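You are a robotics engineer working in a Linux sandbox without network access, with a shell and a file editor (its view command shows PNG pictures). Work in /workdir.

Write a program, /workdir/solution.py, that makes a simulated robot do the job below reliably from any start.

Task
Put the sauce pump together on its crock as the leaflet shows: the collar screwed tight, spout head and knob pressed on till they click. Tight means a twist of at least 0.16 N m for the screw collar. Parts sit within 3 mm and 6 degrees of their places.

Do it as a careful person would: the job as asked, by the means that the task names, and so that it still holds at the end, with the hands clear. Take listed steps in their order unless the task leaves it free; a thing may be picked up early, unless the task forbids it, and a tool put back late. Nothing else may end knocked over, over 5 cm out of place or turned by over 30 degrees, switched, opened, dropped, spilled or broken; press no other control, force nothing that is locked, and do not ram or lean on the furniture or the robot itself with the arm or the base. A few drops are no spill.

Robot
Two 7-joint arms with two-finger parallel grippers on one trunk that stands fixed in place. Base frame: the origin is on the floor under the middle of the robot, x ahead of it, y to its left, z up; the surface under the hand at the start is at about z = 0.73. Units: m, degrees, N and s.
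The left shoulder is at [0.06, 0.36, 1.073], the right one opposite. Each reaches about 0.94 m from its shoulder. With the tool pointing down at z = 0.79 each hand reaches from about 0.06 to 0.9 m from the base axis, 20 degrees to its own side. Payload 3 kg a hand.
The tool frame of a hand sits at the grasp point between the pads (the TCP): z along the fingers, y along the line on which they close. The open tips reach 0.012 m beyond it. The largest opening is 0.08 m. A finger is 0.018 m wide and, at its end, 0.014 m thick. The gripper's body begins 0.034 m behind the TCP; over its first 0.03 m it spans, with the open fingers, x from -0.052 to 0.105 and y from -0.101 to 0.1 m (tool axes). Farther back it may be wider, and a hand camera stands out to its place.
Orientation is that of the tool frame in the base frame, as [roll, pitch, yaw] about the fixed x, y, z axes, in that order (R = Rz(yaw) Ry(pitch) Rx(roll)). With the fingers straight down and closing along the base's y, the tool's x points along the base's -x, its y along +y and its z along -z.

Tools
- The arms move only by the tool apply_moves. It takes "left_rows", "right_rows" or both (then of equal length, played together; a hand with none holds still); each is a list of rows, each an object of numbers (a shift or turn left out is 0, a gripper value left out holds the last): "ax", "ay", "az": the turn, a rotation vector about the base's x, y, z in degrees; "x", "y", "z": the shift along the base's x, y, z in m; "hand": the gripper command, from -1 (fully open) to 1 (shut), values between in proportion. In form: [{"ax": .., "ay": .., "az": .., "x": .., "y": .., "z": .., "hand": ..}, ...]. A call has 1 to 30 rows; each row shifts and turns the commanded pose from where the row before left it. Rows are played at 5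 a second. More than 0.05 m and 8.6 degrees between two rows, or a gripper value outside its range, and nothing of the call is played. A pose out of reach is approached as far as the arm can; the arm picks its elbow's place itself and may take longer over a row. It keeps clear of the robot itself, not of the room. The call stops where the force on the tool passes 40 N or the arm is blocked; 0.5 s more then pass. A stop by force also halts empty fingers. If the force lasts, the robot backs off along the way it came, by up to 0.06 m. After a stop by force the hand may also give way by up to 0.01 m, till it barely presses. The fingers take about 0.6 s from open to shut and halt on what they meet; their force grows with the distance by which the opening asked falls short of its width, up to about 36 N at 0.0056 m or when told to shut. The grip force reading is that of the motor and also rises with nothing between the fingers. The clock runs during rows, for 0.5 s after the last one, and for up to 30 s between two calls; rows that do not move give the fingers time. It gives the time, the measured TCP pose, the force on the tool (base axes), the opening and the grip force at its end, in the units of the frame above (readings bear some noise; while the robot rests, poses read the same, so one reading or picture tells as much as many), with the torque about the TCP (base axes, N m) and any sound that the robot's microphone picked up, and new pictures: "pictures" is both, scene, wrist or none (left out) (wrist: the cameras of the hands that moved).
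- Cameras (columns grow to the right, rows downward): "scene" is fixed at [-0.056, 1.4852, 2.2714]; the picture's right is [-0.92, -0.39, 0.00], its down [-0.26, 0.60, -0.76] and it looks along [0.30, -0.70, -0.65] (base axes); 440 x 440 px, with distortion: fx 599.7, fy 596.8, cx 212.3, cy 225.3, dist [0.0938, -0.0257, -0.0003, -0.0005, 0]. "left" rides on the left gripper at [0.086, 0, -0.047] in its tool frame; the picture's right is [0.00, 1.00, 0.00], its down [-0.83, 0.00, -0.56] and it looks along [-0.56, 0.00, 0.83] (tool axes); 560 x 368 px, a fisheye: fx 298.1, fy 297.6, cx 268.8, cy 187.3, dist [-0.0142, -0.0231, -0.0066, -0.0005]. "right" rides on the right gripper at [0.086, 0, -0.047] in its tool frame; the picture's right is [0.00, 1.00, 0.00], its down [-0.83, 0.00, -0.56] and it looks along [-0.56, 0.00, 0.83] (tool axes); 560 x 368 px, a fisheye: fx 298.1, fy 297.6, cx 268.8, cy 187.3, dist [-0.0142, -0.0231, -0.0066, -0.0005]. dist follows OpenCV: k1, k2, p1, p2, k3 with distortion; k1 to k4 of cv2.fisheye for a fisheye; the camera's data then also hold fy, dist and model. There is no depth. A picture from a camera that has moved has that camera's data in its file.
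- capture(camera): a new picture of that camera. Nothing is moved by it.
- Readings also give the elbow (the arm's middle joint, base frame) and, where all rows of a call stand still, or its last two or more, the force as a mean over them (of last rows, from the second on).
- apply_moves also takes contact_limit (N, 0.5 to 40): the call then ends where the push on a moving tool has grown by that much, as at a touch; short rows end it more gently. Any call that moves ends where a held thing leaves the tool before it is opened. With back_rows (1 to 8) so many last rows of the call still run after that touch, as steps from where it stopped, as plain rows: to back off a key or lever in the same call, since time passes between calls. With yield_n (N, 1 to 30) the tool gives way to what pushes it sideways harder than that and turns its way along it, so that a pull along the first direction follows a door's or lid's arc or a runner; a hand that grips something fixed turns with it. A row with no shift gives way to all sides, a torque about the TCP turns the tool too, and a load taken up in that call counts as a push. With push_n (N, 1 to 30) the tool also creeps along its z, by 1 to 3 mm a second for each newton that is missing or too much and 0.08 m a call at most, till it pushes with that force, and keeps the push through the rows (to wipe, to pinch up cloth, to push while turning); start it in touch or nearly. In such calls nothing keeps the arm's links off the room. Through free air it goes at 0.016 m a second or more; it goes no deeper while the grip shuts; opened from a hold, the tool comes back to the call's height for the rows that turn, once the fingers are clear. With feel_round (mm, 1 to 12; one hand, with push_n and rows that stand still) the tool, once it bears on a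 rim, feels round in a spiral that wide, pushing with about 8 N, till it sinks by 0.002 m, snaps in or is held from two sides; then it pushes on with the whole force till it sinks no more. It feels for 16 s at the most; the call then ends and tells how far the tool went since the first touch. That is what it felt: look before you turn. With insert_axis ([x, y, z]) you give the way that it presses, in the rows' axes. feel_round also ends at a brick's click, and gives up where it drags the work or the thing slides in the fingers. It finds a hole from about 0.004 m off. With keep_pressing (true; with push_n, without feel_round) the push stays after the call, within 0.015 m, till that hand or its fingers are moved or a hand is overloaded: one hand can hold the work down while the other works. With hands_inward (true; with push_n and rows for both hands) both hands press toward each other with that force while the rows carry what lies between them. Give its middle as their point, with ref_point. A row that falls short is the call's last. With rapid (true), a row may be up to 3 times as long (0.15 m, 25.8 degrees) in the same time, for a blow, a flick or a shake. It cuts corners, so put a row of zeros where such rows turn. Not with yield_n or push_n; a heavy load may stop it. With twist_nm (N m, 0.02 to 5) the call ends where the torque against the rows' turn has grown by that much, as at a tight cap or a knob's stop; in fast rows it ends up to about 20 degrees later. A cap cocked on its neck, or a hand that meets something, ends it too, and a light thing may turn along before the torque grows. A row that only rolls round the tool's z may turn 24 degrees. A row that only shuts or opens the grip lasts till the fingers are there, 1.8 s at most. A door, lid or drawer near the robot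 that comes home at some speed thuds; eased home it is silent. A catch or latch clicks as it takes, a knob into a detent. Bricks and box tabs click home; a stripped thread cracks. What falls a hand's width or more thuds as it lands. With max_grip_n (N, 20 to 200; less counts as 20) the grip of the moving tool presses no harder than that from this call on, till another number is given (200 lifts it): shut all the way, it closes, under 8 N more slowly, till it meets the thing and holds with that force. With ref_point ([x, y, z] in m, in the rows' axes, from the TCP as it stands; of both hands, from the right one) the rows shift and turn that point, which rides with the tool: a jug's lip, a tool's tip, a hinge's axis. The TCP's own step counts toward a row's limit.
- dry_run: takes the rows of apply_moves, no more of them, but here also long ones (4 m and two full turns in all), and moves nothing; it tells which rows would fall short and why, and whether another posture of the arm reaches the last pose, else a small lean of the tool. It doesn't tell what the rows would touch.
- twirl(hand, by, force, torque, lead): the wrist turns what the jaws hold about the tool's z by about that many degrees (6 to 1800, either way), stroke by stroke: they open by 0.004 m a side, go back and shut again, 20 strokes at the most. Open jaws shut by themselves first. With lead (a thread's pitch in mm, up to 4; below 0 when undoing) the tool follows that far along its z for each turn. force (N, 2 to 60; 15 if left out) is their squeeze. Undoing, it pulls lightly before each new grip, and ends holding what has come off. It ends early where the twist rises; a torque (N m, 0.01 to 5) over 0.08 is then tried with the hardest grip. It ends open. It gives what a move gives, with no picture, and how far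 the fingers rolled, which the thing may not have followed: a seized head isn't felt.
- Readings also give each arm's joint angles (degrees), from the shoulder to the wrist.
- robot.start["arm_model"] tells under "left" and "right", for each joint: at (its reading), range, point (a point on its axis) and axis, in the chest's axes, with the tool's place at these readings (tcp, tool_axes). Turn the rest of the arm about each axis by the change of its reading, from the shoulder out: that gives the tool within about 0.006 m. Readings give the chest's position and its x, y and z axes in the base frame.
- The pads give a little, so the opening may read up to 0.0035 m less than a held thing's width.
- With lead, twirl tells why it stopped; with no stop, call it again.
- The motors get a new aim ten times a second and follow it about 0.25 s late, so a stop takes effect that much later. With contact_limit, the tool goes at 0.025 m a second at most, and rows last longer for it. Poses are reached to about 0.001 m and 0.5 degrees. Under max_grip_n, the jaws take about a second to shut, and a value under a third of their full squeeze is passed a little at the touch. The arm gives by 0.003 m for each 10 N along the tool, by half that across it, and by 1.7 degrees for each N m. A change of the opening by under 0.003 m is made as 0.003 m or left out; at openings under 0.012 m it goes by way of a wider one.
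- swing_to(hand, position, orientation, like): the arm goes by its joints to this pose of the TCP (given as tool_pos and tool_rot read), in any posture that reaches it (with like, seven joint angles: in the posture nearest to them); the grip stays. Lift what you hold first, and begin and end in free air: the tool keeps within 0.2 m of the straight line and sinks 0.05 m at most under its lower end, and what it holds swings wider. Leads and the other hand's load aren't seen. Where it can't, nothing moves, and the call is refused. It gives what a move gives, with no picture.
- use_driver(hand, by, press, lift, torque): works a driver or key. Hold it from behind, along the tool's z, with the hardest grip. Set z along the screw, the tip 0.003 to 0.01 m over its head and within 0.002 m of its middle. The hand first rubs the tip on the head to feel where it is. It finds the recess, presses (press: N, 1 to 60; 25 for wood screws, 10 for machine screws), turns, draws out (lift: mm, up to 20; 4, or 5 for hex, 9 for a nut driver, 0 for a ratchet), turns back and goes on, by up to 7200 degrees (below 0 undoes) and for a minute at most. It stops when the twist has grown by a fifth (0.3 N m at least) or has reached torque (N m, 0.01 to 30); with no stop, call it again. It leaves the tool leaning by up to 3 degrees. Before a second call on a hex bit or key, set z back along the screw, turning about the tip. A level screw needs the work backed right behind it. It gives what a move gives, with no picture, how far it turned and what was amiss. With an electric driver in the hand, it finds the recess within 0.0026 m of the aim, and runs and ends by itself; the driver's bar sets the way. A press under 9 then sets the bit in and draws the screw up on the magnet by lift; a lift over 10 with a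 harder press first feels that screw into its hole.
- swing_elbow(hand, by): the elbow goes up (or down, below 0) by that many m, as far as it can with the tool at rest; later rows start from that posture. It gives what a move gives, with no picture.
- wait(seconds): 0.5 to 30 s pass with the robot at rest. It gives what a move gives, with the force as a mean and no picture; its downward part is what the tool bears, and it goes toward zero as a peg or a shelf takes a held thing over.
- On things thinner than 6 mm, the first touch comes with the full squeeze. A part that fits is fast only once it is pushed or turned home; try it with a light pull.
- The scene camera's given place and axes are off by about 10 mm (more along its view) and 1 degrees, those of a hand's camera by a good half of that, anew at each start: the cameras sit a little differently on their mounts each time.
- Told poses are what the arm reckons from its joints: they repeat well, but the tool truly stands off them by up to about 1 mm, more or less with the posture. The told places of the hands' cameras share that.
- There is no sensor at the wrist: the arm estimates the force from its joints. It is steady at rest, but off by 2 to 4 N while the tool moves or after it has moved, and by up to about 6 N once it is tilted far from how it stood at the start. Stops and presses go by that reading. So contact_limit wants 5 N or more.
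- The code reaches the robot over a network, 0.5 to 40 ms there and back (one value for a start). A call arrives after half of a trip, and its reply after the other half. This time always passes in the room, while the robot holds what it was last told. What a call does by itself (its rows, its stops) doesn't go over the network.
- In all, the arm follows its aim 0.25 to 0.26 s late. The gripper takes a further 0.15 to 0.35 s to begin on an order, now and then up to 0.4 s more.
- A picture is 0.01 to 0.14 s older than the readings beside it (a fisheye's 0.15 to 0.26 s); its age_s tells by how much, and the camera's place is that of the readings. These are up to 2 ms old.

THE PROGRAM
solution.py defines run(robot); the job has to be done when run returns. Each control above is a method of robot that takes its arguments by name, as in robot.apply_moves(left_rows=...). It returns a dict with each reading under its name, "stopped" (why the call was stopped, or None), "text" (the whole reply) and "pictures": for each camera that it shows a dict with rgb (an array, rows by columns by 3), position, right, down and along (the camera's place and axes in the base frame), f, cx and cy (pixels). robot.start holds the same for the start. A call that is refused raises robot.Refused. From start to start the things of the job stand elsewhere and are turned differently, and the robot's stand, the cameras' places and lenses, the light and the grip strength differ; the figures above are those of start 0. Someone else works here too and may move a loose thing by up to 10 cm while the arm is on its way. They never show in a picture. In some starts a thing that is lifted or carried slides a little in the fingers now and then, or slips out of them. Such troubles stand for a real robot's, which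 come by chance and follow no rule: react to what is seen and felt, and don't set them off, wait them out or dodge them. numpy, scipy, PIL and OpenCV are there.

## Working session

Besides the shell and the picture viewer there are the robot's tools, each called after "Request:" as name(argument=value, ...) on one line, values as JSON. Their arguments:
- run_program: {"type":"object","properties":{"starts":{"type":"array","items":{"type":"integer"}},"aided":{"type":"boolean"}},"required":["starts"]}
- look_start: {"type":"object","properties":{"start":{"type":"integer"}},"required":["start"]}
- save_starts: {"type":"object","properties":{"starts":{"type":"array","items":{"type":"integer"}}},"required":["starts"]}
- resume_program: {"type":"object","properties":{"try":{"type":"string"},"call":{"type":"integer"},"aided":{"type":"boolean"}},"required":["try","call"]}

Start 0 reads:
time_s: 0.0
left_tool_pos: [0.4874, 0.2365, 1.1044]
left_tool_rot: [-180.0, 0.0, -180.0]
left_force: [0.0, 0.0, 0.0]
left_ft_torque: [0.0, 0.0, 0.0]
left_grip_width: 0.0799
left_grip_force: 0.0
left_joint angles: [8.0, -19.4, 7.5, 134.2, 2.7, 65.1, 13.9]
left_elbow: [0.0312, 0.353, 1.3981]
right_tool_pos: [0.5355, -0.2562, 1.0116]
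right_tool_rot: [-180.0, 0.0, -179.9]
right_force: [0.0, 0.0, 0.0]
right_ft_torque: [0.0, 0.0, 0.0]
right_grip_width: 0.0799
right_grip_force: 0.0
right_joint angles: [6.7, -6.2, 5.5, 135.1, 0.8, 51.0, 11.7]
right_elbow: [0.1069, -0.347, 1.3961]
chest position: [-0.0001, -0.0, 1.0729]
chest axes: [[1.0, 0.0004, 0.0], [-0.0004, 1.0, 0.0], [0.0, 0.0, 1.0]]
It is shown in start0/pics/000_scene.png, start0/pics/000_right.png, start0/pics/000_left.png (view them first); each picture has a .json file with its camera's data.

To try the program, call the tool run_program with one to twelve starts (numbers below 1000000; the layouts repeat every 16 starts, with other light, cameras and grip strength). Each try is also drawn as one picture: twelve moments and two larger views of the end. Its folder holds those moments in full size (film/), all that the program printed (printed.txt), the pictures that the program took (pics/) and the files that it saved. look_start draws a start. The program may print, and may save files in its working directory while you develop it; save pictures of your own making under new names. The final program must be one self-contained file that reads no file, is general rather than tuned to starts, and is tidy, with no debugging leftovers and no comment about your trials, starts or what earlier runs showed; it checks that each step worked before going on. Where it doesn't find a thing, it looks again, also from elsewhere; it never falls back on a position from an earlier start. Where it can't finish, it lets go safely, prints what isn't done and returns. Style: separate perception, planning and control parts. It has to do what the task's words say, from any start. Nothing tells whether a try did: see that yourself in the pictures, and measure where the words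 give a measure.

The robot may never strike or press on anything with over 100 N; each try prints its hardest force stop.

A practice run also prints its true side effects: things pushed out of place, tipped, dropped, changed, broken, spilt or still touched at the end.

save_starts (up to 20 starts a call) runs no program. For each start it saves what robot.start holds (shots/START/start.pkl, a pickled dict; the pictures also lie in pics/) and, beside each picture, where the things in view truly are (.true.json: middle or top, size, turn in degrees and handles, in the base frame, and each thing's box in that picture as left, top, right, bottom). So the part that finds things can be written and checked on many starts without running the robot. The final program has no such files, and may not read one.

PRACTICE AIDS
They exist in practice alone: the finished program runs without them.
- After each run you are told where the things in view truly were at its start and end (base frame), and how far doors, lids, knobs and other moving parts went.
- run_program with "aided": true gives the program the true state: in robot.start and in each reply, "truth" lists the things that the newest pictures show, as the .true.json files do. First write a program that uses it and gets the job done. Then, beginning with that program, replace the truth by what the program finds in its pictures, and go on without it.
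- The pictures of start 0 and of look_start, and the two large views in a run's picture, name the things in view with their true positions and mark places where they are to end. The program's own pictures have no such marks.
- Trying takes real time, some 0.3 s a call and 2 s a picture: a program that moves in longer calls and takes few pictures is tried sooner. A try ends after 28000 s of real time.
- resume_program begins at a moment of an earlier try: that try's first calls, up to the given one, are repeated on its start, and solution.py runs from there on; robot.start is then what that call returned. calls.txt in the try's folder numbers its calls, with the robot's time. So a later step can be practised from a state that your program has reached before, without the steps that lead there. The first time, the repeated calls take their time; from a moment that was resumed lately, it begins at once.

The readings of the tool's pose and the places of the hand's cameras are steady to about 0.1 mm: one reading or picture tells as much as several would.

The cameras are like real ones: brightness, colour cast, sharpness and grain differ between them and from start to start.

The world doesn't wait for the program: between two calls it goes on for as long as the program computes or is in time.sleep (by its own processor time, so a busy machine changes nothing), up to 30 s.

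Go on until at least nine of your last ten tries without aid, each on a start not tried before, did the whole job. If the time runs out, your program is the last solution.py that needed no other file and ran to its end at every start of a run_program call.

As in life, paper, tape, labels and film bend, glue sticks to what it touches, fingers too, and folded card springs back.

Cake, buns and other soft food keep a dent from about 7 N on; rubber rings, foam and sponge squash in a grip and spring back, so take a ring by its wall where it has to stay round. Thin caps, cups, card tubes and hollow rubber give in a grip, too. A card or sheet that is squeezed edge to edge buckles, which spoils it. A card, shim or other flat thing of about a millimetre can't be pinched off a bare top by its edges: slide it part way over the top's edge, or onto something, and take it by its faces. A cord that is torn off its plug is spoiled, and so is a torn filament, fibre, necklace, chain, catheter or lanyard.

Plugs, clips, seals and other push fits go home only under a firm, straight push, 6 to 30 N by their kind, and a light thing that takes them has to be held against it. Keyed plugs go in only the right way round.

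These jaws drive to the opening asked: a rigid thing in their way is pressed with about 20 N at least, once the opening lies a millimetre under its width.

```bash
cd /workdir; ls -laR . | head -100; nproc; free -g; python3 -V
```

```text
.:
total 16
drwxr-xr-x  4 agent agent 4096 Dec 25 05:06 .
drwxr-xr-x 22 root  root  4096 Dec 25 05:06 ..
drwxr-xr-x  2 agent agent 4096 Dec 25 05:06 pics
drwxr-xr-x  3 agent agent 4096 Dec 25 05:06 start0

./pics:
total 8
drwxr-xr-x 2 agent agent 4096 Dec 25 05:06 .
drwxr-xr-x 4 agent agent 4096 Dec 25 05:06 ..

./start0:
total 12
drwxr-xr-x 3 agent agent 4096 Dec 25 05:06 .
drwxr-xr-x 4 agent agent 4096 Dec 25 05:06 ..
drwxr-xr-x 2 agent agent 4096 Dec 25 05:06 pics

./start0/pics:
total 940
drwxr-xr-x 2 agent agent   4096 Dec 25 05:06 .
drwxr-xr-x 3 agent agent   4096 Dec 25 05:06 ..
-rw-r--r-- 1 agent agent    270 Jan  1  1970 000_left.json
-rw-r--r-- 1 agent agent 343036 Jan  1  1970 000_left.png
-rw-r--r-- 1 agent agent    276 Jan  1  1970 000_right.json
-rw-r--r-- 1 agent agent 296249 Jan  1  1970 000_right.png
-rw-r--r-- 1 agent agent    274 Jan  1  1970 000_scene.json
-rw-r--r-- 1 agent agent 297314 Jan  1  1970 000_scene.png
2
               total        used        free      shared  buff/cache   available
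Mem:               3           0           3           0           0           3
Swap:              0           0           0
Python 3.13.15
```

View /workdir/start0/pics/000_scene.png

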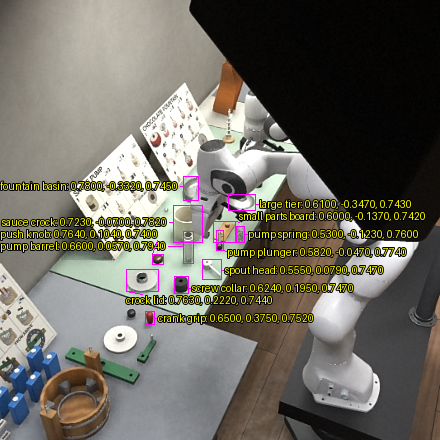

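View /workdir/start0/pics/000_right.png

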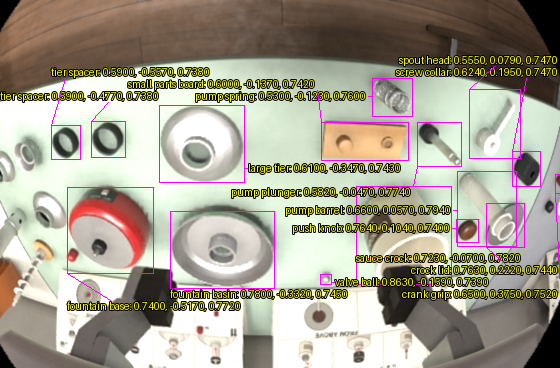

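View /workdir/start0/pics/000_left.png

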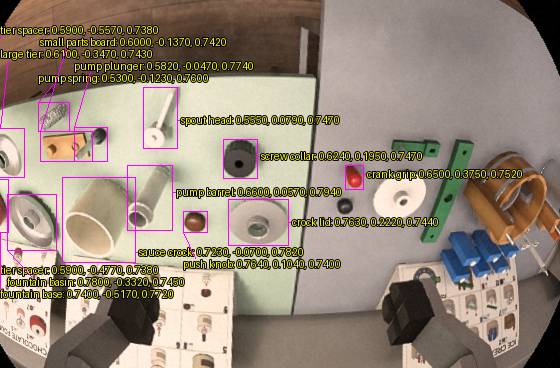

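Request:
save_starts(starts=[0,1,2,3,4,5,6,7,8,9,10,11,12,13,14,15])

```text
shots/0: start.pkl, pics/000_scene.true.json, pics/000_right.true.json, pics/000_left.true.json
shots/1: start.pkl, pics/000_scene.true.json, pics/000_right.true.json, pics/000_left.true.json
shots/2: start.pkl, pics/000_scene.true.json, pics/000_right.true.json, pics/000_left.true.json
shots/3: start.pkl, pics/000_scene.true.json, pics/000_right.true.json, pics/000_left.true.json
shots/4: start.pkl, pics/000_scene.true.json, pics/000_right.true.json, pics/000_left.true.json
shots/5: start.pkl, pics/000_scene.true.json, pics/000_right.true.json, pics/000_left.true.json
shots/6: start.pkl, pics/000_scene.true.json, pics/000_right.true.json, pics/000_left.true.json
shots/7: start.pkl, pics/000_scene.true.json, pics/000_right.true.json, pics/000_left.true.json
shots/8: start.pkl, pics/000_scene.true.json, pics/000_right.true.json, pics/000_left.true.json
shots/9: start.pkl, pics/000_scene.true.json, pics/000_right.true.json, pics/000_left.true.json
shots/10: start.pkl, pics/000_scene.true.json, pics/000_right.true.json, pics/000_left.true.json
shots/11: start.pkl, pics/000_scene.true.json, pics/000_right.true.json, pics/000_left.true.json
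shots/12: start.pkl, pics/000_scene.true.json, pics/000_right.true.json, pics/000_left.true.json
shots/13: start.pkl, pics/000_scene.true.json, pics/000_right.true.json, pics/000_left.true.json
shots/14: start.pkl, pics/000_scene.true.json, pics/000_right.true.json, pics/000_left.true.json
shots/15: start.pkl, pics/000_scene.true.json, pics/000_right.true.json, pics/000_left.true.json
```

```bash
cd /workdir; cat start0/pics/*.json; echo; pip list 2>/dev/null
```

```text
{"position": [0.4014, 0.236, 1.1514], "right": [-0.0, 1.0, -0.0006], "down": [0.8264, 0.0003, 0.563], "along": [0.563, -0.0005, -0.8264], "f": 298.1, "cx": 268.8, "cy": 187.3, "fy": 297.6, "dist": [-0.0142, -0.0231, -0.0066, -0.0005], "model": "fisheye", "age_s": 0.253}{"position": [0.4503, -0.2559, 1.0592], "right": [-0.0006, 1.0, -0.0003], "down": [0.8267, 0.0008, 0.5626], "along": [0.5626, 0.0001, -0.8267], "f": 298.1, "cx": 268.8, "cy": 187.3, "fy": 297.6, "dist": [-0.0142, -0.0231, -0.0066, -0.0005], "model": "fisheye", "age_s": 0.152}{"position": [-0.056, 1.4852, 2.2714], "right": [-0.9188, -0.3948, 0.0], "down": [-0.2566, 0.5972, -0.7599], "along": [0.3, -0.6982, -0.65], "f": 599.7, "cx": 212.3, "cy": 225.3, "fy": 596.8, "dist": [0.0938, -0.0257, -0.0003, -0.0005, 0], "model": "radial", "age_s": 0.092}
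```

```bash
cd /workdir; ls -R shots/0; for f in shots/0/pics/*.true.json; do echo $f; cat $f; echo; done; python3 -c "
import pickle
s=pickle.load(open('shots/0/start.pkl','rb'))
for k,v in s.items():
    if k=='pictures':
        for c,p in v.items(): print(c,{a:(b if a!='rgb' else b.shape) for a,b in p.items()})
    else: print(k,repr(v))
import numpy,scipy,cv2,PIL
print(numpy.__version__,scipy.__version__,cv2.__version__,PIL.__version__)
"
```

```text
shots/0:
pics
start.pkl

shots/0/pics:
000_left.json
000_left.png
000_left.true.json
000_right.json
000_right.png
000_right.true.json
000_scene.json
000_scene.png
000_scene.true.json
shots/0/pics/000_left.true.json
{"time_s": 0.0, "things": [{"name": "sauce crock", "centre": [0.723, -0.07, 0.782], "size": [0.106, 0.106, 0.105], "yaw": -4.0, "tilt": 0, "foot_top_z": [0.73, 0.835], "box": [62, 177, 135, 262]}, {"name": "crock lid", "centre": [0.763, 0.222, 0.744], "size": [0.108, 0.108, 0.028], "yaw": 38.0, "tilt": 0, "foot_top_z": [0.73, 0.758], "box": [228, 199, 288, 245]}, {"name": "pump barrel", "centre": [0.66, 0.057, 0.794], "size": [0.039, 0.039, 0.127], "yaw": -87.0, "tilt": 0, "foot_top_z": [0.73, 0.857], "box": [127, 165, 172, 230]}, {"name": "valve ball", "centre": [0.863, -0.159, 0.739], "size": [0.018, 0.018, 0.018], "yaw": 121.0, "tilt": 0, "foot_top_z": [0.73, 0.748]}, {"name": "pump spring", "centre": [0.53, -0.123, 0.76], "size": [0.025, 0.025, 0.06], "yaw": 54.0, "tilt": 0, "foot_top_z": [0.73, 0.79], "box": [38, 102, 69, 131]}, {"name": "pump plunger", "centre": [0.582, -0.047, 0.774], "size": [0.026, 0.026, 0.088], "yaw": 165.0, "tilt": 0, "foot_top_z": [0.73, 0.818], "box": [74, 127, 107, 161]}, {"name": "screw collar", "centre": [0.624, 0.195, 0.747], "size": [0.051, 0.051, 0.035], "yaw": -126.0, "tilt":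 0, "foot_top_z": [0.73, 0.765], "box": [223, 139, 257, 178]}, {"name": "spout head", "centre": [0.555, 0.079, 0.747], "size": [0.034, 0.099, 0.035], "yaw": -118.0, "tilt": 0, "foot_top_z": [0.73, 0.765], "box": [143, 87, 177, 148]}, {"name": "push knob", "centre": [0.764, 0.104, 0.74], "size": [0.04, 0.04, 0.02], "yaw": -103.0, "tilt": 0, "foot_top_z": [0.73, 0.75], "box": [183, 211, 207, 232]}, {"name": "large tier", "centre": [0.61, -0.347, 0.743], "size": [0.11, 0.11, 0.027], "yaw": -90.0, "tilt": 0, "foot_top_z": [0.73, 0.757], "box": [-8, 128, 24, 177]}, {"name": "small parts board", "centre": [0.6, -0.137, 0.742], "size": [0.11, 0.048, 0.024], "yaw": -90.0, "tilt": 0, "foot_top_z": [0.73, 0.754], "box": [40, 131, 92, 161]}, {"name": "tier spacer", "centre": [0.59, -0.477, 0.738], "size": [0.044, 0.044, 0.016], "yaw": -90.0, "tilt": 0, "foot_top_z": [0.73, 0.746], "box": [-27, 142, -14, 163]}, {"name": "fountain basin", "centre": [0.78, -0.332, 0.745], "size": [0.161, 0.161, 0.03], "yaw": -90.0, "tilt": 0, "foot_top_z": [0.73, 0.76], "box": [7, 194, 56, 250]}, {"name": "crank grip", "centre": [0.65, 0.375, 0.752], "size": [0.025, 0.025, 0.045], "yaw": -90.0, "tilt": 0, "foot_top_z": [0.73, 0.775], "box": [345, 165, 363, 189]}, {"name": "tier spacer", "centre": [0.59, -0.557, 0.738], "size": [0.044, 0.044, 0.016], "yaw": -90.0, "tilt": 0, "foot_top_z": [0.73, 0.746], "box": [-36, 144, -25, 164]}, {"name": "fountain base", "centre": [0.74, -0.517, 0.772], "size": [0.14, 0.14, 0.084], "yaw": -90.0, "tilt": 0, "foot_top_z": [0.73, 0.814], "box": [-28, 179, 8, 232]}]}
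shots/0/pics/000_right.true.json
{"time_s": 0.0, "things": [{"name": "sauce crock", "centre": [0.723, -0.07, 0.782], "size": [0.106, 0.106, 0.105], "yaw": -4.0, "tilt": 0, "foot_top_z": [0.73, 0.835], "box": [356, 186, 451, 284]}, {"name": "crock lid", "centre": [0.763, 0.222, 0.744], "size": [0.108, 0.108, 0.028], "yaw": 38.0, "tilt": 0, "foot_top_z": [0.73, 0.758], "box": [486, 203, 524, 247]}, {"name": "pump barrel", "centre": [0.66, 0.057, 0.794], "size": [0.039, 0.039, 0.127], "yaw": -87.0, "tilt": 0, "foot_top_z": [0.73, 0.857], "box": [457, 171, 516, 246]}, {"name": "valve ball", "centre": [0.863, -0.159, 0.739], "size": [0.018, 0.018, 0.018], "yaw": 121.0, "tilt": 0, "foot_top_z": [0.73, 0.748], "box": [320, 274, 331, 284]}, {"name": "pump spring", "centre": [0.53, -0.123, 0.76], "size": [0.025, 0.025, 0.06], "yaw": 54.0, "tilt": 0, "foot_top_z": [0.73, 0.79], "box": [372, 78, 412, 116]}, {"name": "pump plunger", "centre": [0.582, -0.047, 0.774], "size": [0.026, 0.026, 0.088], "yaw": 165.0, "tilt": 0, "foot_top_z": [0.73, 0.818], "box": [417, 122, 461, 166]}, {"name": "screw collar", "centre": [0.624, 0.195, 0.747], "size": [0.051, 0.051, 0.035], "yaw": -126.0, "tilt": 0, "foot_top_z": [0.73, 0.765], "box": [512, 151, 540, 186]}, {"name": "spout head", "centre": [0.555, 0.079, 0.747], "size": [0.034, 0.099, 0.035], "yaw": -118.0, "tilt": 0, "foot_top_z": [0.73, 0.765], "box": [469, 89, 520, 158]}, {"name": "push knob", "centre": [0.764, 0.104, 0.74], "size": [0.04, 0.04, 0.02], "yaw": -103.0, "tilt": 0, "foot_top_z": [0.73, 0.75], "box": [456, 219, 478, 242]}, {"name": "large tier", "centre": [0.61, -0.347, 0.743], "size": [0.11, 0.11, 0.027], "yaw": -90.0, "tilt": 0, "foot_top_z": [0.73, 0.757], "box": [159, 105, 244, 182]}, {"name": "small parts board", "centre":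 [0.6, -0.137, 0.742], "size": [0.11, 0.048, 0.024], "yaw": -90.0, "tilt": 0, "foot_top_z": [0.73, 0.754], "box": [321, 122, 408, 160]}, {"name": "tier spacer", "centre": [0.59, -0.477, 0.738], "size": [0.044, 0.044, 0.016], "yaw": -90.0, "tilt": 0, "foot_top_z": [0.73, 0.746], "box": [91, 121, 125, 157]}, {"name": "fountain basin", "centre": [0.78, -0.332, 0.745], "size": [0.161, 0.161, 0.03], "yaw": -90.0, "tilt": 0, "foot_top_z": [0.73, 0.76], "box": [170, 211, 274, 288]}, {"name": "crank grip", "centre": [0.65, 0.375, 0.752], "size": [0.025, 0.025, 0.045], "yaw": -90.0, "tilt": 0, "foot_top_z": [0.73, 0.775], "box": [555, 174, 569, 193]}, {"name": "tier spacer", "centre": [0.59, -0.557, 0.738], "size": [0.044, 0.044, 0.016], "yaw": -90.0, "tilt": 0, "foot_top_z": [0.73, 0.746], "box": [51, 125, 80, 159]}, {"name": "fountain base", "centre": [0.74, -0.517, 0.772], "size": [0.14, 0.14, 0.084], "yaw": -90.0, "tilt": 0, "foot_top_z": [0.73, 0.814], "box": [67, 187, 153, 273]}]}
shots/0/pics/000_scene.true.json
{"time_s": 0.0, "things": [{"name": "sauce crock", "centre": [0.723, -0.07, 0.782], "size": [0.106, 0.106, 0.105], "yaw": -4.0, "tilt": 0, "foot_top_z": [0.73, 0.835], "box": [173, 205, 202, 242]}, {"name": "crock lid", "centre": [0.763, 0.222, 0.744], "size": [0.108, 0.108, 0.028], "yaw": 38.0, "tilt": 0, "foot_top_z": [0.73, 0.758], "box": [126, 269, 158, 291]}, {"name": "pump barrel", "centre": [0.66, 0.057, 0.794], "size": [0.039, 0.039, 0.127], "yaw": -87.0, "tilt": 0, "foot_top_z": [0.73, 0.857], "box": [183, 231, 193, 263]}, {"name": "valve ball", "centre": [0.863, -0.159, 0.739], "size": [0.018, 0.018, 0.018], "yaw": 121.0, "tilt": 0, "foot_top_z": [0.73, 0.748]}, {"name": "pump spring", "centre": [0.53, -0.123, 0.76], "size": [0.025, 0.025, 0.06], "yaw": 54.0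, "tilt": 0, "foot_top_z": [0.73, 0.79], "box": [236, 226, 244, 242]}, {"name": "pump plunger", "centre": [0.582, -0.047, 0.774], "size": [0.026, 0.026, 0.088], "yaw": 165.0, "tilt": 0, "foot_top_z": [0.73, 0.818], "box": [216, 230, 223, 250]}, {"name": "screw collar", "centre": [0.624, 0.195, 0.747], "size": [0.051, 0.051, 0.035], "yaw": -126.0, "tilt": 0, "foot_top_z": [0.73, 0.765], "box": [174, 276, 188, 293]}, {"name": "spout head", "centre": [0.555, 0.079, 0.747], "size": [0.034, 0.099, 0.035], "yaw": -118.0, "tilt": 0, "foot_top_z": [0.73, 0.765], "box": [202, 259, 221, 279]}, {"name": "push knob", "centre": [0.764, 0.104, 0.74], "size": [0.04, 0.04, 0.02], "yaw": -103.0, "tilt": 0, "foot_top_z": [0.73, 0.75], "box": [152, 254, 163, 264]}, {"name": "large tier", "centre": [0.61, -0.347, 0.743], "size": [0.11, 0.11, 0.027], "yaw": -90.0, "tilt": 0, "foot_top_z": [0.73, 0.757], "box": [228, 194, 255, 210]}, {"name": "small parts board", "centre": [0.6, -0.137, 0.742], "size": [0.11, 0.048, 0.024], "yaw": -90.0, "tilt": 0, "foot_top_z": [0.73, 0.754], "box": [213, 221, 235, 242]}, {"name": "tier spacer", "centre": [0.59, -0.477, 0.738], "size": [0.044, 0.044, 0.016], "yaw": -90.0, "tilt": 0, "foot_top_z": [0.73, 0.746]}, {"name": "fountain basin", "centre": [0.78, -0.332, 0.745], "size": [0.161, 0.161, 0.03], "yaw": -90.0, "tilt": 0, "foot_top_z": [0.73, 0.76], "box": [183, 176, 198, 200]}, {"name": "crank grip", "centre": [0.65, 0.375, 0.752], "size": [0.025, 0.025, 0.045], "yaw": -90.0, "tilt": 0, "foot_top_z": [0.73, 0.775], "box": [145, 311, 154, 324]}, {"name": "tier spacer", "centre": [0.59, -0.557, 0.738], "size": [0.044, 0.044, 0.016], "yaw": -90.0, "tilt": 0, "foot_top_z": [0.73, 0.746]}, {"name": "fountain base", "centre": [0.74, -0.517, 0.772], "size": [0.14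, 0.14, 0.084], "yaw": -90.0, "tilt": 0, "foot_top_z": [0.73, 0.814]}]}
stopped None
text 'time_s: 0.0\nleft_tool_pos: [0.4874, 0.2365, 1.1044]\nleft_tool_rot: [-180.0, 0.0, -180.0]\nleft_force: [0.0, 0.0, 0.0]\nleft_ft_torque: [0.0, 0.0, 0.0]\nleft_grip_width: 0.0799\nleft_grip_force: 0.0\nleft_joint angles: [8.0, -19.4, 7.5, 134.2, 2.7, 65.1, 13.9]\nleft_elbow: [0.0312, 0.353, 1.3981]\nright_tool_pos: [0.5355, -0.2562, 1.0116]\nright_tool_rot: [-180.0, 0.0, -179.9]\nright_force: [0.0, 0.0, 0.0]\nright_ft_torque: [0.0, 0.0, 0.0]\nright_grip_width: 0.0799\nright_grip_force: 0.0\nright_joint angles: [6.7, -6.2, 5.5, 135.1, 0.8, 51.0, 11.7]\nright_elbow: [0.1069, -0.347, 1.3961]\nchest position: [-0.0001, -0.0, 1.0729]\nchest axes: [[1.0, 0.0004, 0.0], [-0.0004, 1.0, 0.0], [0.0, 0.0, 1.0]]'
time_s 0.0
left_tool_pos [0.4874, 0.2365, 1.1044]
left_tool_rot [-180.0, 0.0, -180.0]
left_force [0.0, 0.0, 0.0]
left_ft_torque [0.0, 0.0, 0.0]
left_grip_width 0.0799
left_grip_force 0.0
left_joint angles [8.0, -19.4, 7.5, 134.2, 2.7, 65.1, 13.9]
left_elbow [0.0312, 0.353, 1.3981]
right_tool_pos [0.5355, -0.2562, 1.0116]
right_tool_rot [-180.0, 0.0, -179.9]
right_force [0.0, 0.0, 0.0]
right_ft_torque [0.0, 0.0, 0.0]
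right_grip_width 0.0799
right_grip_force 0.0
right_joint angles [6.7, -6.2, 5.5, 135.1, 0.8, 51.0, 11.7]
right_elbow [0.1069, -0.347, 1.3961]
chest position [-0.0001, -0.0, 1.0729]
chest axes [[1.0, 0.0004, 0.0], [-0.0004, 1.0, 0.0], [0.0, 0.0, 1.0]]
scene {'position': array([-0.056 ,  1.4852,  2.2714]), 'right': array([-0.9188, -0.3948,  0.    ]), 'down': array([-0.2566,  0.5972, -0.7599]), 'along': array([ 0.3   , -0.6982, -0.65  ]), 'f': 599.7, 'cx': 212.3, 'cy': 225.3, 'fy': 596.8, 'dist': array([ 0.0938, -0.0257, -0.0003, -0.0005,  0.    ]), 'model': 'radial', 'age_s': 0.092, 'rgb': (440, 440, 3)}
right {'position': array([ 0.4503, -0.2559,  1.0592]), 'right': array([-6.e-04,  1.e+00, -3.e-04]), 'down': array([8.267e-01, 8.000e-04, 5.626e-01]), 'along': array([ 5.626e-01,  1.000e-04, -8.267e-01]), 'f': 298.1, 'cx': 268.8, 'cy': 187.3, 'fy': 297.6, 'dist': array([-0.0142, -0.0231, -0.0066, -0.0005]), 'model': 'fisheye', 'age_s': 0.152, 'rgb': (368, 560, 3)}
left {'position': array([0.4014, 0.236 , 1.1514]), 'right': array([-0.e+00,  1.e+00, -6.e-04]), 'down': array([8.264e-01, 3.000e-04, 5.630e-01]), 'along': array([ 5.630e-01, -5.000e-04, -8.264e-01]), 'f': 298.1, 'cx': 268.8, 'cy': 187.3, 'fy': 297.6, 'dist': array([-0.0142, -0.0231, -0.0066, -0.0005]), 'model': 'fisheye', 'age_s': 0.253, 'rgb': (368, 560, 3)}
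arm_model {'left': {'at': [8.0, -19.38, 7.47, 134.17, 2.73, 65.05, 13.89], 'range': [[-164.0, 164.0], [-99.0, 99.0], [-164.0, 164.0], [6.0, 174.0], [-164.0, 164.0], [-33.0, 179.0], [-209.0, 119.0]], 'point': [[0.06, 0.36, 0.0], [0.06, 0.36, 0.0], [-0.0438, 0.3746, 0.2981], [0.0311, 0.3532, 0.3252], [0.4019, 0.2574, 0.2381], [0.4019, 0.2574, 0.2381], [0.4874, 0.2362, 0.1312]], 'axis': [[0.0, 0.0, -1.0], [0.1392, 0.9903, 0.0], [0.3285, -0.0462, -0.9434], [0.2595, 0.9648, 0.0431], [-0.8803, 0.2179, 0.4214], [0.2403, 0.9707, 0.0], [-0.0004, 0.0001, 1.0]], 'slides': [False, False, False, False, False, False, False], 'tcp': [0.4874, 0.2362, 0.0312], 'tool_axes': [[-1.0, 0.0002, -0.0004], [0.0002, 1.0, -0.0001], [0.0004, -0.0001, -1.0]]}, 'right': {'at': [6.75, -6.17, 5.49, 135.09, 0.78, 51.04, 11.67], 'range': [[-164.0, 164.0], [-99.0, 99.0], [-164.0, 164.0], [6.0, 174.0], [-164.0, 164.0], [-33.0, 179.0], [-209.0, 119.0]], 'point': [[0.06, -0.36, 0.0], [0.06, -0.36, 0.0], [0.0263, -0.364, 0.3142], [0.1064, -0.3466, 0.323], [0.4494, -0.2742, 0.1457], [0.4494, -0.2742, 0.1457], [0.5355, -0.2563, 0.0387]], 'axis': [[0.0, 0.0, 1.0], [-0.1175, 0.9931, 0.0], [-0.1067, -0.0126, 0.9942], [-0.2115, 0.9773, -0.0103], [0.7614, 0.1581, -0.6287], [-0.2031, 0.9792, 0.0003], [0.0, 0.0003, -1.0]], 'slides': [False, False, False, False, False, False, False], 'tcp': [0.5355, -0.2563, -0.0613], 'tool_axes': [[-1.0, -0.0008, 0.0], [-0.0008, 1.0, 0.0003], [0.0, 0.0003, -1.0]]}}
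2.3.5 1.16.1 4.12.0 12.3.0
```

```bash
cd /workdir; mkdir -p dev view; cat > dev/table.py <<'E'
import json,pickle,glob
names=["sauce crock","crock lid","pump barrel","valve ball","pump spring","pump plunger","screw collar","spout head","push knob","small parts board"]
for s in range(16):
    T={}
    for c in ('left','right','scene'):
        for t in json.load(open(f'shots/{s}/pics/000_{c}.true.json'))['things']:
            T[t['name']]=t
    st=pickle.load(open(f'shots/{s}/start.pkl','rb'))
    print('START',s,st['left_tool_pos'],st['left_tool_rot'],st['right_tool_pos'],st['right_tool_rot'],st['chest position'])
    for n in names:
        if n in T: t=T[n]; print('   ',n,t['centre'],t['size'],t['yaw'],t['tilt'],t['foot_top_z'])
    print('    others',[ (n,T[n]['centre'][:2]) for n in T if n not in names])
E
python3 dev/table.py
```

```text
START 0 [0.4874, 0.2365, 1.1044] [-180.0, 0.0, -180.0] [0.5355, -0.2562, 1.0116] [-180.0, 0.0, -179.9] [-0.0001, -0.0, 1.0729]
    sauce crock [0.723, -0.07, 0.782] [0.106, 0.106, 0.105] -4.0 0 [0.73, 0.835]
    crock lid [0.763, 0.222, 0.744] [0.108, 0.108, 0.028] 38.0 0 [0.73, 0.758]
    pump barrel [0.66, 0.057, 0.794] [0.039, 0.039, 0.127] -87.0 0 [0.73, 0.857]
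    valve ball [0.863, -0.159, 0.739] [0.018, 0.018, 0.018] 121.0 0 [0.73, 0.748]
    pump spring [0.53, -0.123, 0.76] [0.025, 0.025, 0.06] 54.0 0 [0.73, 0.79]
    pump plunger [0.582, -0.047, 0.774] [0.026, 0.026, 0.088] 165.0 0 [0.73, 0.818]
    screw collar [0.624, 0.195, 0.747] [0.051, 0.051, 0.035] -126.0 0 [0.73, 0.765]
    spout head [0.555, 0.079, 0.747] [0.034, 0.099, 0.035] -118.0 0 [0.73, 0.765]
    push knob [0.764, 0.104, 0.74] [0.04, 0.04, 0.02] -103.0 0 [0.73, 0.75]
    small parts board [0.6, -0.137, 0.742] [0.11, 0.048, 0.024] -90.0 0 [0.73, 0.754]
    others [('large tier', [0.61, -0.347]), ('tier spacer', [0.59, -0.557]), ('fountain basin', [0.78, -0.332]), ('crank grip', [0.65, 0.375]), ('fountain base', [0.74, -0.517])]
START 1 [0.5315, 0.295, 1.0869] [180.0, 0.0, -179.9] [0.5776, -0.2167, 1.0952] [180.0, -0.1, 180.0] [-0.0002, -0.0001, 1.0731]
    sauce crock [0.696, 0.151, 0.782] [0.106, 0.106, 0.105] 68.0 0 [0.73, 0.835]
    crock lid [0.557, 0.255, 0.744] [0.108, 0.108, 0.028] 0.0 0 [0.73, 0.758]
    pump barrel [0.713, 0.034, 0.794] [0.039, 0.039, 0.127] 87.0 0 [0.73, 0.857]
    valve ball [0.666, -0.113, 0.739] [0.018, 0.018, 0.018] 160.0 0 [0.73, 0.748]
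    pump spring [0.577, -0.2, 0.76] [0.025, 0.025, 0.06] 42.0 0 [0.73, 0.79]
    pump plunger [0.566, 0.077, 0.774] [0.026, 0.026, 0.088] -84.0 0 [0.73, 0.818]
    screw collar [0.537, 0.142, 0.747] [0.051, 0.051, 0.035] 12.0 0 [0.73, 0.765]
    spout head [0.811, 0.024, 0.747] [0.034, 0.099, 0.035] -123.0 0 [0.73, 0.765]
    push knob [0.827, 0.216, 0.74] [0.04, 0.04, 0.02] -122.0 0 [0.73, 0.75]
    small parts board [0.6, -0.087, 0.742] [0.11, 0.048, 0.024] -90.0 0 [0.73, 0.754]
    others [('large tier', [0.61, -0.297]), ('crank grip', [0.65, 0.425]), ('fountain basin', [0.78, -0.282]), ('crank nut', [0.72, 0.425]), ('tier spacer', [0.59, -0.427]), ('churn crank', [0.6, 0.535])]
START 2 [0.5384, 0.2041, 1.0823] [180.0, 0.1, -179.9] [0.4973, -0.1931, 1.0438] [180.0, 0.0, -179.9] [-0.0, 0.0001, 1.0728]
    sauce crock [0.761, 0.058, 0.782] [0.106, 0.106, 0.105] 141.0 0 [0.73, 0.835]
    crock lid [0.77, 0.22, 0.744] [0.108, 0.108, 0.028] -114.0 0 [0.73, 0.758]
    pump barrel [0.845, -0.075, 0.794] [0.039, 0.039, 0.127] 61.0 0 [0.73, 0.857]
    valve ball [0.56, 0.072, 0.739] [0.018, 0.018, 0.018] -13.0 0 [0.73, 0.748]
    pump spring [0.67, -0.105, 0.76] [0.025, 0.025, 0.06] 134.0 0 [0.73, 0.79]
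    pump plunger [0.786, -0.19, 0.774] [0.026, 0.026, 0.088] 71.0 0 [0.73, 0.818]
    screw collar [0.582, 0.177, 0.747] [0.051, 0.051, 0.035] -108.0 0 [0.73, 0.765]
    spout head [0.729, -0.149, 0.747] [0.034, 0.099, 0.035] 172.0 0 [0.73, 0.765]
    push knob [0.559, -0.015, 0.74] [0.04, 0.04, 0.02] 25.0 0 [0.73, 0.75]
    small parts board [0.6, -0.137, 0.742] [0.11, 0.048, 0.024] -90.0 0 [0.73, 0.754]
    others [('large tier', [0.61, -0.347]), ('crank grip', [0.65, 0.375]), ('crank nut', [0.72, 0.375]), ('tier spacer', [0.59, -0.477]), ('fountain basin', [0.78, -0.332])]
START 3 [0.4962, 0.1971, 1.0314] [-180.0, -0.1, -179.9] [0.6611, -0.2213, 1.0895] [-180.0, 0.0, -179.9] [-0.0001, 0.0001, 1.0729]
    sauce crock [0.742, 0.069, 0.782] [0.106, 0.106, 0.105] 72.0 0 [0.73, 0.835]
    crock lid [0.703, 0.211, 0.744] [0.108, 0.108, 0.028] 90.0 0 [0.73, 0.758]
    pump barrel [0.494, -0.055, 0.794] [0.039, 0.039, 0.127] -47.0 0 [0.73, 0.857]
    valve ball [0.722, -0.182, 0.739] [0.018, 0.018, 0.018] -113.0 0 [0.73, 0.748]
    pump spring [0.561, -0.071, 0.76] [0.025, 0.025, 0.06] -33.0 0 [0.73, 0.79]
    pump plunger [0.615, -0.049, 0.774] [0.026, 0.026, 0.088] -135.0 0 [0.73, 0.818]
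    screw collar [0.53, 0.107, 0.747] [0.051, 0.051, 0.035] -96.0 0 [0.73, 0.765]
    spout head [0.736, -0.075, 0.747] [0.034, 0.099, 0.035] 156.0 0 [0.73, 0.765]
    push knob [0.513, 0.014, 0.74] [0.04, 0.04, 0.02] -74.0 0 [0.73, 0.75]
    small parts board [0.55, -0.187, 0.742] [0.11, 0.048, 0.024] -90.0 0 [0.73, 0.754]
    others [('crank grip', [0.6, 0.325]), ('crank nut', [0.67, 0.325]), ('churn crank', [0.55, 0.435]), ('fountain basin', [0.73, -0.382]), ('can lid', [0.65, 0.43]), ('large tier', [0.56, -0.397])]
START 4 [0.4694, 0.2627, 1.0823] [-180.0, -0.1, 180.0] [0.639, -0.1626, 1.0416] [-180.0, 0.0, -180.0] [-0.0001, -0.0001, 1.073]
    sauce crock [0.771, 0.049, 0.782] [0.106, 0.106, 0.105] -94.0 0 [0.73, 0.835]
    crock lid [0.739, 0.22, 0.744] [0.108, 0.108, 0.028] 179.0 0 [0.73, 0.758]
    pump barrel [0.627, 0.016, 0.794] [0.039, 0.039, 0.127] -49.0 0 [0.73, 0.857]
    valve ball [0.547, 0.209, 0.739] [0.018, 0.018, 0.018] 166.0 0 [0.73, 0.748]
    pump spring [0.673, 0.085, 0.76] [0.025, 0.025, 0.06] -51.0 0 [0.73, 0.79]
    pump plunger [0.601, 0.087, 0.774] [0.026, 0.026, 0.088] 45.0 0 [0.73, 0.818]
    screw collar [0.607, 0.254, 0.747] [0.051, 0.051, 0.035] 103.0 0 [0.73, 0.765]
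    spout head [0.766, -0.087, 0.747] [0.034, 0.099, 0.035] -59.0 0 [0.73, 0.765]
    push knob [0.639, 0.324, 0.74] [0.04, 0.04, 0.02] 13.0 0 [0.73, 0.75]
    small parts board [0.6, -0.088, 0.742] [0.11, 0.048, 0.024] -90.0 0 [0.73, 0.754]
    others [('large tier', [0.61, -0.297]), ('fountain basin', [0.78, -0.283]), ('tier spacer', [0.59, -0.428]), ('crank grip', [0.65, 0.425]), ('fountain base', [0.74, -0.467]), ('leaflet', [0.976, 0.004])]
START 5 [0.5866, 0.2299, 1.0544] [180.0, 0.0, 180.0] [0.4924, -0.2146, 1.0849] [180.0, 0.0, 180.0] [0.0, 0.0001, 1.073]
    sauce crock [0.742, -0.022, 0.782] [0.106, 0.106, 0.105] 8.0 0 [0.73, 0.835]
    crock lid [0.737, 0.139, 0.744] [0.108, 0.108, 0.028] -42.0 0 [0.73, 0.758]
    pump barrel [0.518, -0.061, 0.794] [0.039, 0.039, 0.127] -3.0 0 [0.73, 0.857]
    valve ball [0.489, -0.157, 0.739] [0.018, 0.018, 0.018] 159.0 0 [0.73, 0.748]
    pump spring [0.519, 0.057, 0.76] [0.025, 0.025, 0.06] 143.0 0 [0.73, 0.79]
    pump plunger [0.776, -0.164, 0.774] [0.026, 0.026, 0.088] -110.0 0 [0.73, 0.818]
    screw collar [0.619, 0.15, 0.747] [0.051, 0.051, 0.035] -92.0 0 [0.73, 0.765]
    spout head [0.607, -0.035, 0.747] [0.034, 0.099, 0.035] -98.0 0 [0.73, 0.765]
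    push knob [0.502, 0.144, 0.74] [0.04, 0.04, 0.02] -43.0 0 [0.73, 0.75]
    small parts board [0.55, -0.188, 0.742] [0.11, 0.048, 0.024] -90.0 0 [0.73, 0.754]
    others [('crank grip', [0.6, 0.325]), ('crank nut', [0.67, 0.325]), ('can lid', [0.65, 0.43]), ('churn crank', [0.55, 0.435]), ('large tier', [0.56, -0.397]), ('churn bridge', [0.65, 0.54])]
START 6 [0.4753, 0.3703, 1.0864] [-180.0, 0.0, -179.9] [0.6296, -0.1369, 1.0132] [-180.0, 0.0, 180.0] [0.0, -0.0, 1.073]
    sauce crock [0.685, 0.118, 0.782] [0.106, 0.106, 0.105] -87.0 0 [0.73, 0.835]
    crock lid [0.744, 0.286, 0.744] [0.108, 0.108, 0.028] 138.0 0 [0.73, 0.758]
    pump barrel [0.78, -0.005, 0.794] [0.039, 0.039, 0.127] 28.0 0 [0.73, 0.857]
    valve ball [0.723, -0.085, 0.739] [0.018, 0.018, 0.018] 23.0 0 [0.73, 0.748]
    pump spring [0.795, 0.091, 0.76] [0.025, 0.025, 0.06] -124.0 0 [0.73, 0.79]
    pump plunger [0.789, 0.157, 0.774] [0.026, 0.026, 0.088] 131.0 0 [0.73, 0.818]
    screw collar [0.606, 0.29, 0.747] [0.051, 0.051, 0.035] 76.0 0 [0.73, 0.765]
    spout head [0.578, 0.166, 0.747] [0.034, 0.099, 0.035] 178.0 0 [0.73, 0.765]
    push knob [0.51, 0.197, 0.74] [0.04, 0.04, 0.02] 64.0 0 [0.73, 0.75]
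    small parts board [0.55, -0.037, 0.742] [0.11, 0.048, 0.024] -90.0 0 [0.73, 0.754]
    others [('large tier', [0.56, -0.247]), ('fountain basin', [0.73, -0.232]), ('crank grip', [0.6, 0.475]), ('tier spacer', [0.54, -0.377]), ('fountain base', [0.69, -0.417]), ('crank nut', [0.67, 0.475])]
START 7 [0.5386, 0.3641, 1.0813] [-180.0, 0.0, 180.0] [0.6667, -0.1387, 1.0447] [180.0, -0.1, 180.0] [0.0001, 0.0001, 1.0731]
    sauce crock [0.621, 0.119, 0.782] [0.106, 0.106, 0.105] -14.0 0 [0.73, 0.835]
    crock lid [0.767, 0.311, 0.744] [0.108, 0.108, 0.028] 73.0 0 [0.73, 0.758]
    pump barrel [0.752, 0.195, 0.794] [0.039, 0.039, 0.127] 21.0 0 [0.73, 0.857]
    valve ball [0.757, -0.14, 0.739] [0.018, 0.018, 0.018] -127.0 0 [0.73, 0.748]
    pump spring [0.485, -0.112, 0.76] [0.025, 0.025, 0.06] 1.0 0 [0.73, 0.79]
    pump plunger [0.583, 0.014, 0.774] [0.026, 0.026, 0.088] -102.0 0 [0.73, 0.818]
    screw collar [0.491, 0.201, 0.747] [0.051, 0.051, 0.035] 6.0 0 [0.73, 0.765]
    spout head [0.723, -0.01, 0.747] [0.034, 0.099, 0.035] 55.0 0 [0.73, 0.765]
    push knob [0.639, 0.241, 0.74] [0.04, 0.04, 0.02] -94.0 0 [0.73, 0.75]
    small parts board [0.55, -0.088, 0.742] [0.11, 0.048, 0.024] -90.0 0 [0.73, 0.754]
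    others [('crank grip', [0.6, 0.425]), ('fountain basin', [0.73, -0.283]), ('large tier', [0.56, -0.297]), ('crank nut', [0.67, 0.425]), ('leaflet', [0.942, -0.022]), ('churn crank', [0.55, 0.535])]
START 8 [0.4704, 0.2851, 1.0513] [179.9, -0.1, 179.8] [0.626, -0.1763, 1.0257] [-180.0, 0.0, 180.0] [0.0001, 0.0, 1.073]
    sauce crock [0.656, -0.032, 0.782] [0.106, 0.106, 0.105] -140.0 0 [0.73, 0.835]
    crock lid [0.728, 0.134, 0.744] [0.108, 0.108, 0.028] 148.0 0 [0.73, 0.758]
    pump barrel [0.79, -0.137, 0.794] [0.039, 0.039, 0.127] 163.0 0 [0.73, 0.857]
    valve ball [0.532, -0.081, 0.739] [0.018, 0.018, 0.018] 30.0 0 [0.73, 0.748]
    pump spring [0.605, 0.169, 0.76] [0.025, 0.025, 0.06] 44.0 0 [0.73, 0.79]
    pump plunger [0.512, -0.005, 0.774] [0.026, 0.026, 0.088] 42.0 0 [0.73, 0.818]
    screw collar [0.579, 0.094, 0.747] [0.051, 0.051, 0.035] -85.0 0 [0.73, 0.765]
    spout head [0.684, -0.222, 0.747] [0.034, 0.099, 0.035] 143.0 0 [0.73, 0.765]
    push knob [0.494, 0.182, 0.74] [0.04, 0.04, 0.02] -172.0 0 [0.73, 0.75]
    small parts board [0.55, -0.188, 0.742] [0.11, 0.048, 0.024] -90.0 0 [0.73, 0.754]
    others [('crank grip', [0.6, 0.325]), ('churn crank', [0.55, 0.435]), ('fountain basin', [0.73, -0.383]), ('large tier', [0.56, -0.397]), ('crank nut', [0.67, 0.325]), ('leaflet', [0.935, -0.069])]
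START 9 [0.6374, 0.1646, 1.1087] [-180.0, 0.0, 180.0] [0.5097, -0.2753, 1.0218] [-180.0, -0.1, -180.0] [0.0, 0.0001, 1.073]
    sauce crock [0.596, -0.046, 0.782] [0.106, 0.106, 0.105] 99.0 0 [0.73, 0.835]
    crock lid [0.641, 0.145, 0.744] [0.108, 0.108, 0.028] -7.0 0 [0.73, 0.758]
    pump barrel [0.663, -0.257, 0.794] [0.039, 0.039, 0.127] -133.0 0 [0.73, 0.857]
    valve ball [0.573, -0.297, 0.739] [0.018, 0.018, 0.018] 53.0 0 [0.73, 0.748]
    pump spring [0.697, -0.196, 0.76] [0.025, 0.025, 0.06] -57.0 0 [0.73, 0.79]
    pump plunger [0.77, -0.2, 0.774] [0.026, 0.026, 0.088] -57.0 0 [0.73, 0.818]
    screw collar [0.708, 0.001, 0.747] [0.051, 0.051, 0.035] 175.0 0 [0.73, 0.765]
    spout head [0.775, -0.108, 0.747] [0.034, 0.099, 0.035] 82.0 0 [0.73, 0.765]
    push knob [0.528, 0.164, 0.74] [0.04, 0.04, 0.02] -75.0 0 [0.73, 0.75]
    small parts board [0.55, -0.188, 0.742] [0.11, 0.048, 0.024] -90.0 0 [0.73, 0.754]
    others [('large tier', [0.56, -0.397]), ('fountain basin', [0.73, -0.383]), ('tier spacer', [0.54, -0.528]), ('crank grip', [0.6, 0.325]), ('crank nut', [0.67, 0.325]), ('fountain base', [0.69, -0.567])]
START 10 [0.6567, 0.1788, 1.0084] [-180.0, 0.0, -179.9] [0.6063, -0.2442, 1.0907] [180.0, 0.1, -180.0] [0.0, 0.0001, 1.0728]
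    sauce crock [0.552, -0.03, 0.782] [0.106, 0.106, 0.105] -97.0 0 [0.73, 0.835]
    crock lid [0.662, 0.128, 0.744] [0.108, 0.108, 0.028] 80.0 0 [0.73, 0.758]
    pump barrel [0.696, -0.212, 0.794] [0.039, 0.039, 0.127] 116.0 0 [0.73, 0.857]
    valve ball [0.673, -0.053, 0.739] [0.018, 0.018, 0.018] -161.0 0 [0.73, 0.748]
    pump spring [0.755, -0.108, 0.76] [0.025, 0.025, 0.06] 95.0 0 [0.73, 0.79]
    pump plunger [0.754, -0.19, 0.774] [0.026, 0.026, 0.088] -170.0 0 [0.73, 0.818]
    screw collar [0.536, 0.15, 0.747] [0.051, 0.051, 0.035] 61.0 0 [0.73, 0.765]
    spout head [0.763, 0.008, 0.747] [0.034, 0.099, 0.035] 175.0 0 [0.73, 0.765]
    push knob [0.521, 0.081, 0.74] [0.04, 0.04, 0.02] -180.0 0 [0.73, 0.75]
    small parts board [0.55, -0.187, 0.742] [0.11, 0.048, 0.024] -90.0 0 [0.73, 0.754]
    others [('crank grip', [0.6, 0.325]), ('crank nut', [0.67, 0.325]), ('can lid', [0.65, 0.43]), ('large tier', [0.56, -0.397]), ('churn crank', [0.55, 0.435]), ('leaflet', [0.939, -0.027])]
START 11 [0.664, 0.2119, 1.0617] [-180.0, 0.0, -180.0] [0.6676, -0.2069, 1.1096] [-180.0, 0.0, -179.9] [0.0, -0.0001, 1.073]
    sauce crock [0.534, 0.07, 0.782] [0.106, 0.106, 0.105] 82.0 0 [0.73, 0.835]
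    crock lid [0.754, 0.132, 0.744] [0.108, 0.108, 0.028] 101.0 0 [0.73, 0.758]
    pump barrel [0.774, -0.108, 0.794] [0.039, 0.039, 0.127] 67.0 0 [0.73, 0.857]
    valve ball [0.715, -0.003, 0.739] [0.018, 0.018, 0.018] -176.0 0 [0.73, 0.748]
    pump spring [0.612, -0.053, 0.76] [0.025, 0.025, 0.06] 31.0 0 [0.73, 0.79]
    pump plunger [0.589, -0.307, 0.774] [0.026, 0.026, 0.088] -49.0 0 [0.73, 0.818]
    screw collar [0.633, -0.149, 0.747] [0.051, 0.051, 0.035] -6.0 0 [0.73, 0.765]
    spout head [0.507, -0.064, 0.747] [0.034, 0.099, 0.035] -168.0 0 [0.73, 0.765]
    push knob [0.629, 0.19, 0.74] [0.04, 0.04, 0.02] -43.0 0 [0.73, 0.75]
    small parts board [0.55, -0.187, 0.742] [0.11, 0.048, 0.024] -90.0 0 [0.73, 0.754]
    others [('crank grip', [0.6, 0.325]), ('crank nut', [0.67, 0.325]), ('can lid', [0.65, 0.43]), ('churn crank', [0.55, 0.435]), ('fountain basin', [0.73, -0.382]), ('leaflet', [0.934, 0.004])]
START 12 [0.5817, 0.3809, 1.0954] [180.0, 0.0, -180.0] [0.6272, -0.1635, 1.0007] [-180.0, 0.0, -180.0] [0.0, -0.0001, 1.073]
    sauce crock [0.662, 0.138, 0.782] [0.106, 0.106, 0.105] -27.0 0 [0.73, 0.835]
    crock lid [0.655, 0.295, 0.744] [0.108, 0.108, 0.028] 105.0 0 [0.73, 0.758]
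    pump barrel [0.767, 0.016, 0.794] [0.039, 0.039, 0.127] -104.0 0 [0.73, 0.857]
    valve ball [0.51, 0.055, 0.739] [0.018, 0.018, 0.018] -91.0 0 [0.73, 0.748]
    pump spring [0.743, -0.051, 0.76] [0.025, 0.025, 0.06] -133.0 0 [0.73, 0.79]
    pump plunger [0.627, -0.085, 0.774] [0.026, 0.026, 0.088] -87.0 0 [0.73, 0.818]
    screw collar [0.659, -0.011, 0.747] [0.051, 0.051, 0.035] -36.0 0 [0.73, 0.765]
    spout head [0.51, 0.131, 0.747] [0.034, 0.099, 0.035] -59.0 0 [0.73, 0.765]
    push knob [0.491, 0.266, 0.74] [0.04, 0.04, 0.02] -36.0 0 [0.73, 0.75]
    small parts board [0.55, -0.037, 0.742] [0.11, 0.048, 0.024] -90.0 0 [0.73, 0.754]
    others [('large tier', [0.56, -0.247]), ('fountain basin', [0.73, -0.232]), ('tier spacer', [0.54, -0.377]), ('crank grip', [0.6, 0.475]), ('fountain base', [0.69, -0.417]), ('crank nut', [0.67, 0.475])]
START 13 [0.5558, 0.3925, 1.0435] [180.0, 0.0, -179.9] [0.6658, -0.1434, 1.077] [-180.0, 0.0, 180.0] [-0.0, -0.0001, 1.0728]
    sauce crock [0.598, 0.127, 0.782] [0.106, 0.106, 0.105] 6.0 0 [0.73, 0.835]
    crock lid [0.686, 0.277, 0.744] [0.108, 0.108, 0.028] 46.0 0 [0.73, 0.758]
    pump barrel [0.697, 0.107, 0.794] [0.039, 0.039, 0.127] 103.0 0 [0.73, 0.857]
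    valve ball [0.61, -0.098, 0.739] [0.018, 0.018, 0.018] 149.0 0 [0.73, 0.748]
    pump spring [0.613, 0.012, 0.76] [0.025, 0.025, 0.06] 21.0 0 [0.73, 0.79]
    pump plunger [0.754, -0.075, 0.774] [0.026, 0.026, 0.088] -152.0 0 [0.73, 0.818]
    screw collar [0.541, 0.319, 0.747] [0.051, 0.051, 0.035] -1.0 0 [0.73, 0.765]
    spout head [0.73, -0.017, 0.747] [0.034, 0.099, 0.035] 85.0 0 [0.73, 0.765]
    push knob [0.538, 0.238, 0.74] [0.04, 0.04, 0.02] 116.0 0 [0.73, 0.75]
    small parts board [0.55, -0.037, 0.742] [0.11, 0.048, 0.024] -90.0 0 [0.73, 0.754]
    others [('crank grip', [0.6, 0.475]), ('crank nut', [0.67, 0.475]), ('fountain basin', [0.73, -0.232]), ('churn crank', [0.55, 0.585]), ('large tier', [0.56, -0.247]), ('can lid', [0.65, 0.58])]
START 14 [0.4887, 0.328, 1.042] [180.0, 0.0, 180.0] [0.6638, -0.2202, 1.0637] [180.0, 0.0, -180.0] [0.0, 0.0, 1.073]
    sauce crock [0.702, 0.1, 0.782] [0.106, 0.106, 0.105] -93.0 0 [0.73, 0.835]
    crock lid [0.785, 0.265, 0.744] [0.108, 0.108, 0.028] -49.0 0 [0.73, 0.758]
    pump barrel [0.537, -0.107, 0.794] [0.039, 0.039, 0.127] -67.0 0 [0.73, 0.857]
    valve ball [0.553, 0.267, 0.739] [0.018, 0.018, 0.018] 91.0 0 [0.73, 0.748]
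    pump spring [0.763, -0.002, 0.76] [0.025, 0.025, 0.06] -119.0 0 [0.73, 0.79]
    pump plunger [0.727, -0.087, 0.774] [0.026, 0.026, 0.088] -138.0 0 [0.73, 0.818]
    screw collar [0.635, 0.211, 0.747] [0.051, 0.051, 0.035] -22.0 0 [0.73, 0.765]
    spout head [0.809, 0.118, 0.747] [0.034, 0.099, 0.035] -171.0 0 [0.73, 0.765]
    push knob [0.61, 0.292, 0.74] [0.04, 0.04, 0.02] -21.0 0 [0.73, 0.75]
    small parts board [0.6, -0.038, 0.742] [0.11, 0.048, 0.024] -90.0 0 [0.73, 0.754]
    others [('large tier', [0.61, -0.247]), ('fountain basin', [0.78, -0.233]), ('crank grip', [0.65, 0.475]), ('tier spacer', [0.59, -0.378]), ('fountain base', [0.74, -0.417]), ('crank nut', [0.72, 0.475])]
START 15 [0.63, 0.2568, 1.0902] [180.0, 0.0, -180.0] [0.5247, -0.2822, 1.019] [180.0, 0.0, 180.0] [-0.0, -0.0001, 1.0729]
    sauce crock [0.721, -0.011, 0.782] [0.106, 0.106, 0.105] -62.0 0 [0.73, 0.835]
    crock lid [0.727, 0.157, 0.744] [0.108, 0.108, 0.028] -103.0 0 [0.73, 0.758]
    pump barrel [0.735, -0.213, 0.794] [0.039, 0.039, 0.127] -124.0 0 [0.73, 0.857]
    valve ball [0.643, -0.127, 0.739] [0.018, 0.018, 0.018] -86.0 0 [0.73, 0.748]
    pump spring [0.6, 0.07, 0.76] [0.025, 0.025, 0.06] -64.0 0 [0.73, 0.79]
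    pump plunger [0.838, -0.267, 0.774] [0.026, 0.026, 0.088] 19.0 0 [0.73, 0.818]
    screw collar [0.501, -0.037, 0.747] [0.051, 0.051, 0.035] 77.0 0 [0.73, 0.765]
    spout head [0.739, -0.142, 0.747] [0.034, 0.099, 0.035] -77.0 0 [0.73, 0.765]
    push knob [0.613, 0.132, 0.74] [0.04, 0.04, 0.02] -43.0 0 [0.73, 0.75]
    small parts board [0.55, -0.187, 0.742] [0.11, 0.048, 0.024] -90.0 0 [0.73, 0.754]
    others [('large tier', [0.56, -0.397]), ('crank grip', [0.6, 0.325]), ('crank nut', [0.67, 0.325]), ('fountain basin', [0.73, -0.382]), ('tier spacer', [0.54, -0.527]), ('can lid', [0.65, 0.43])]
```

```bash
cd /workdir; cat > dev/sheet.py <<'E'
import cv2,numpy as np,sys
for k in range(4):
    rows=[]
    for s in range(4*k,4*k+4):
        l=cv2.imread(f'shots/{s}/pics/000_left.png'); r=cv2.imread(f'shots/{s}/pics/000_right.png'); sc=cv2.imread(f'shots/{s}/pics/000_scene.png')
        rows.append(np.hstack([r,l,cv2.resize(sc,(368,368))]))
    cv2.imwrite(f'view/sheet{k}.png',np.vstack(rows))
E
python3 dev/sheet.py
```

```text
(no output)
```

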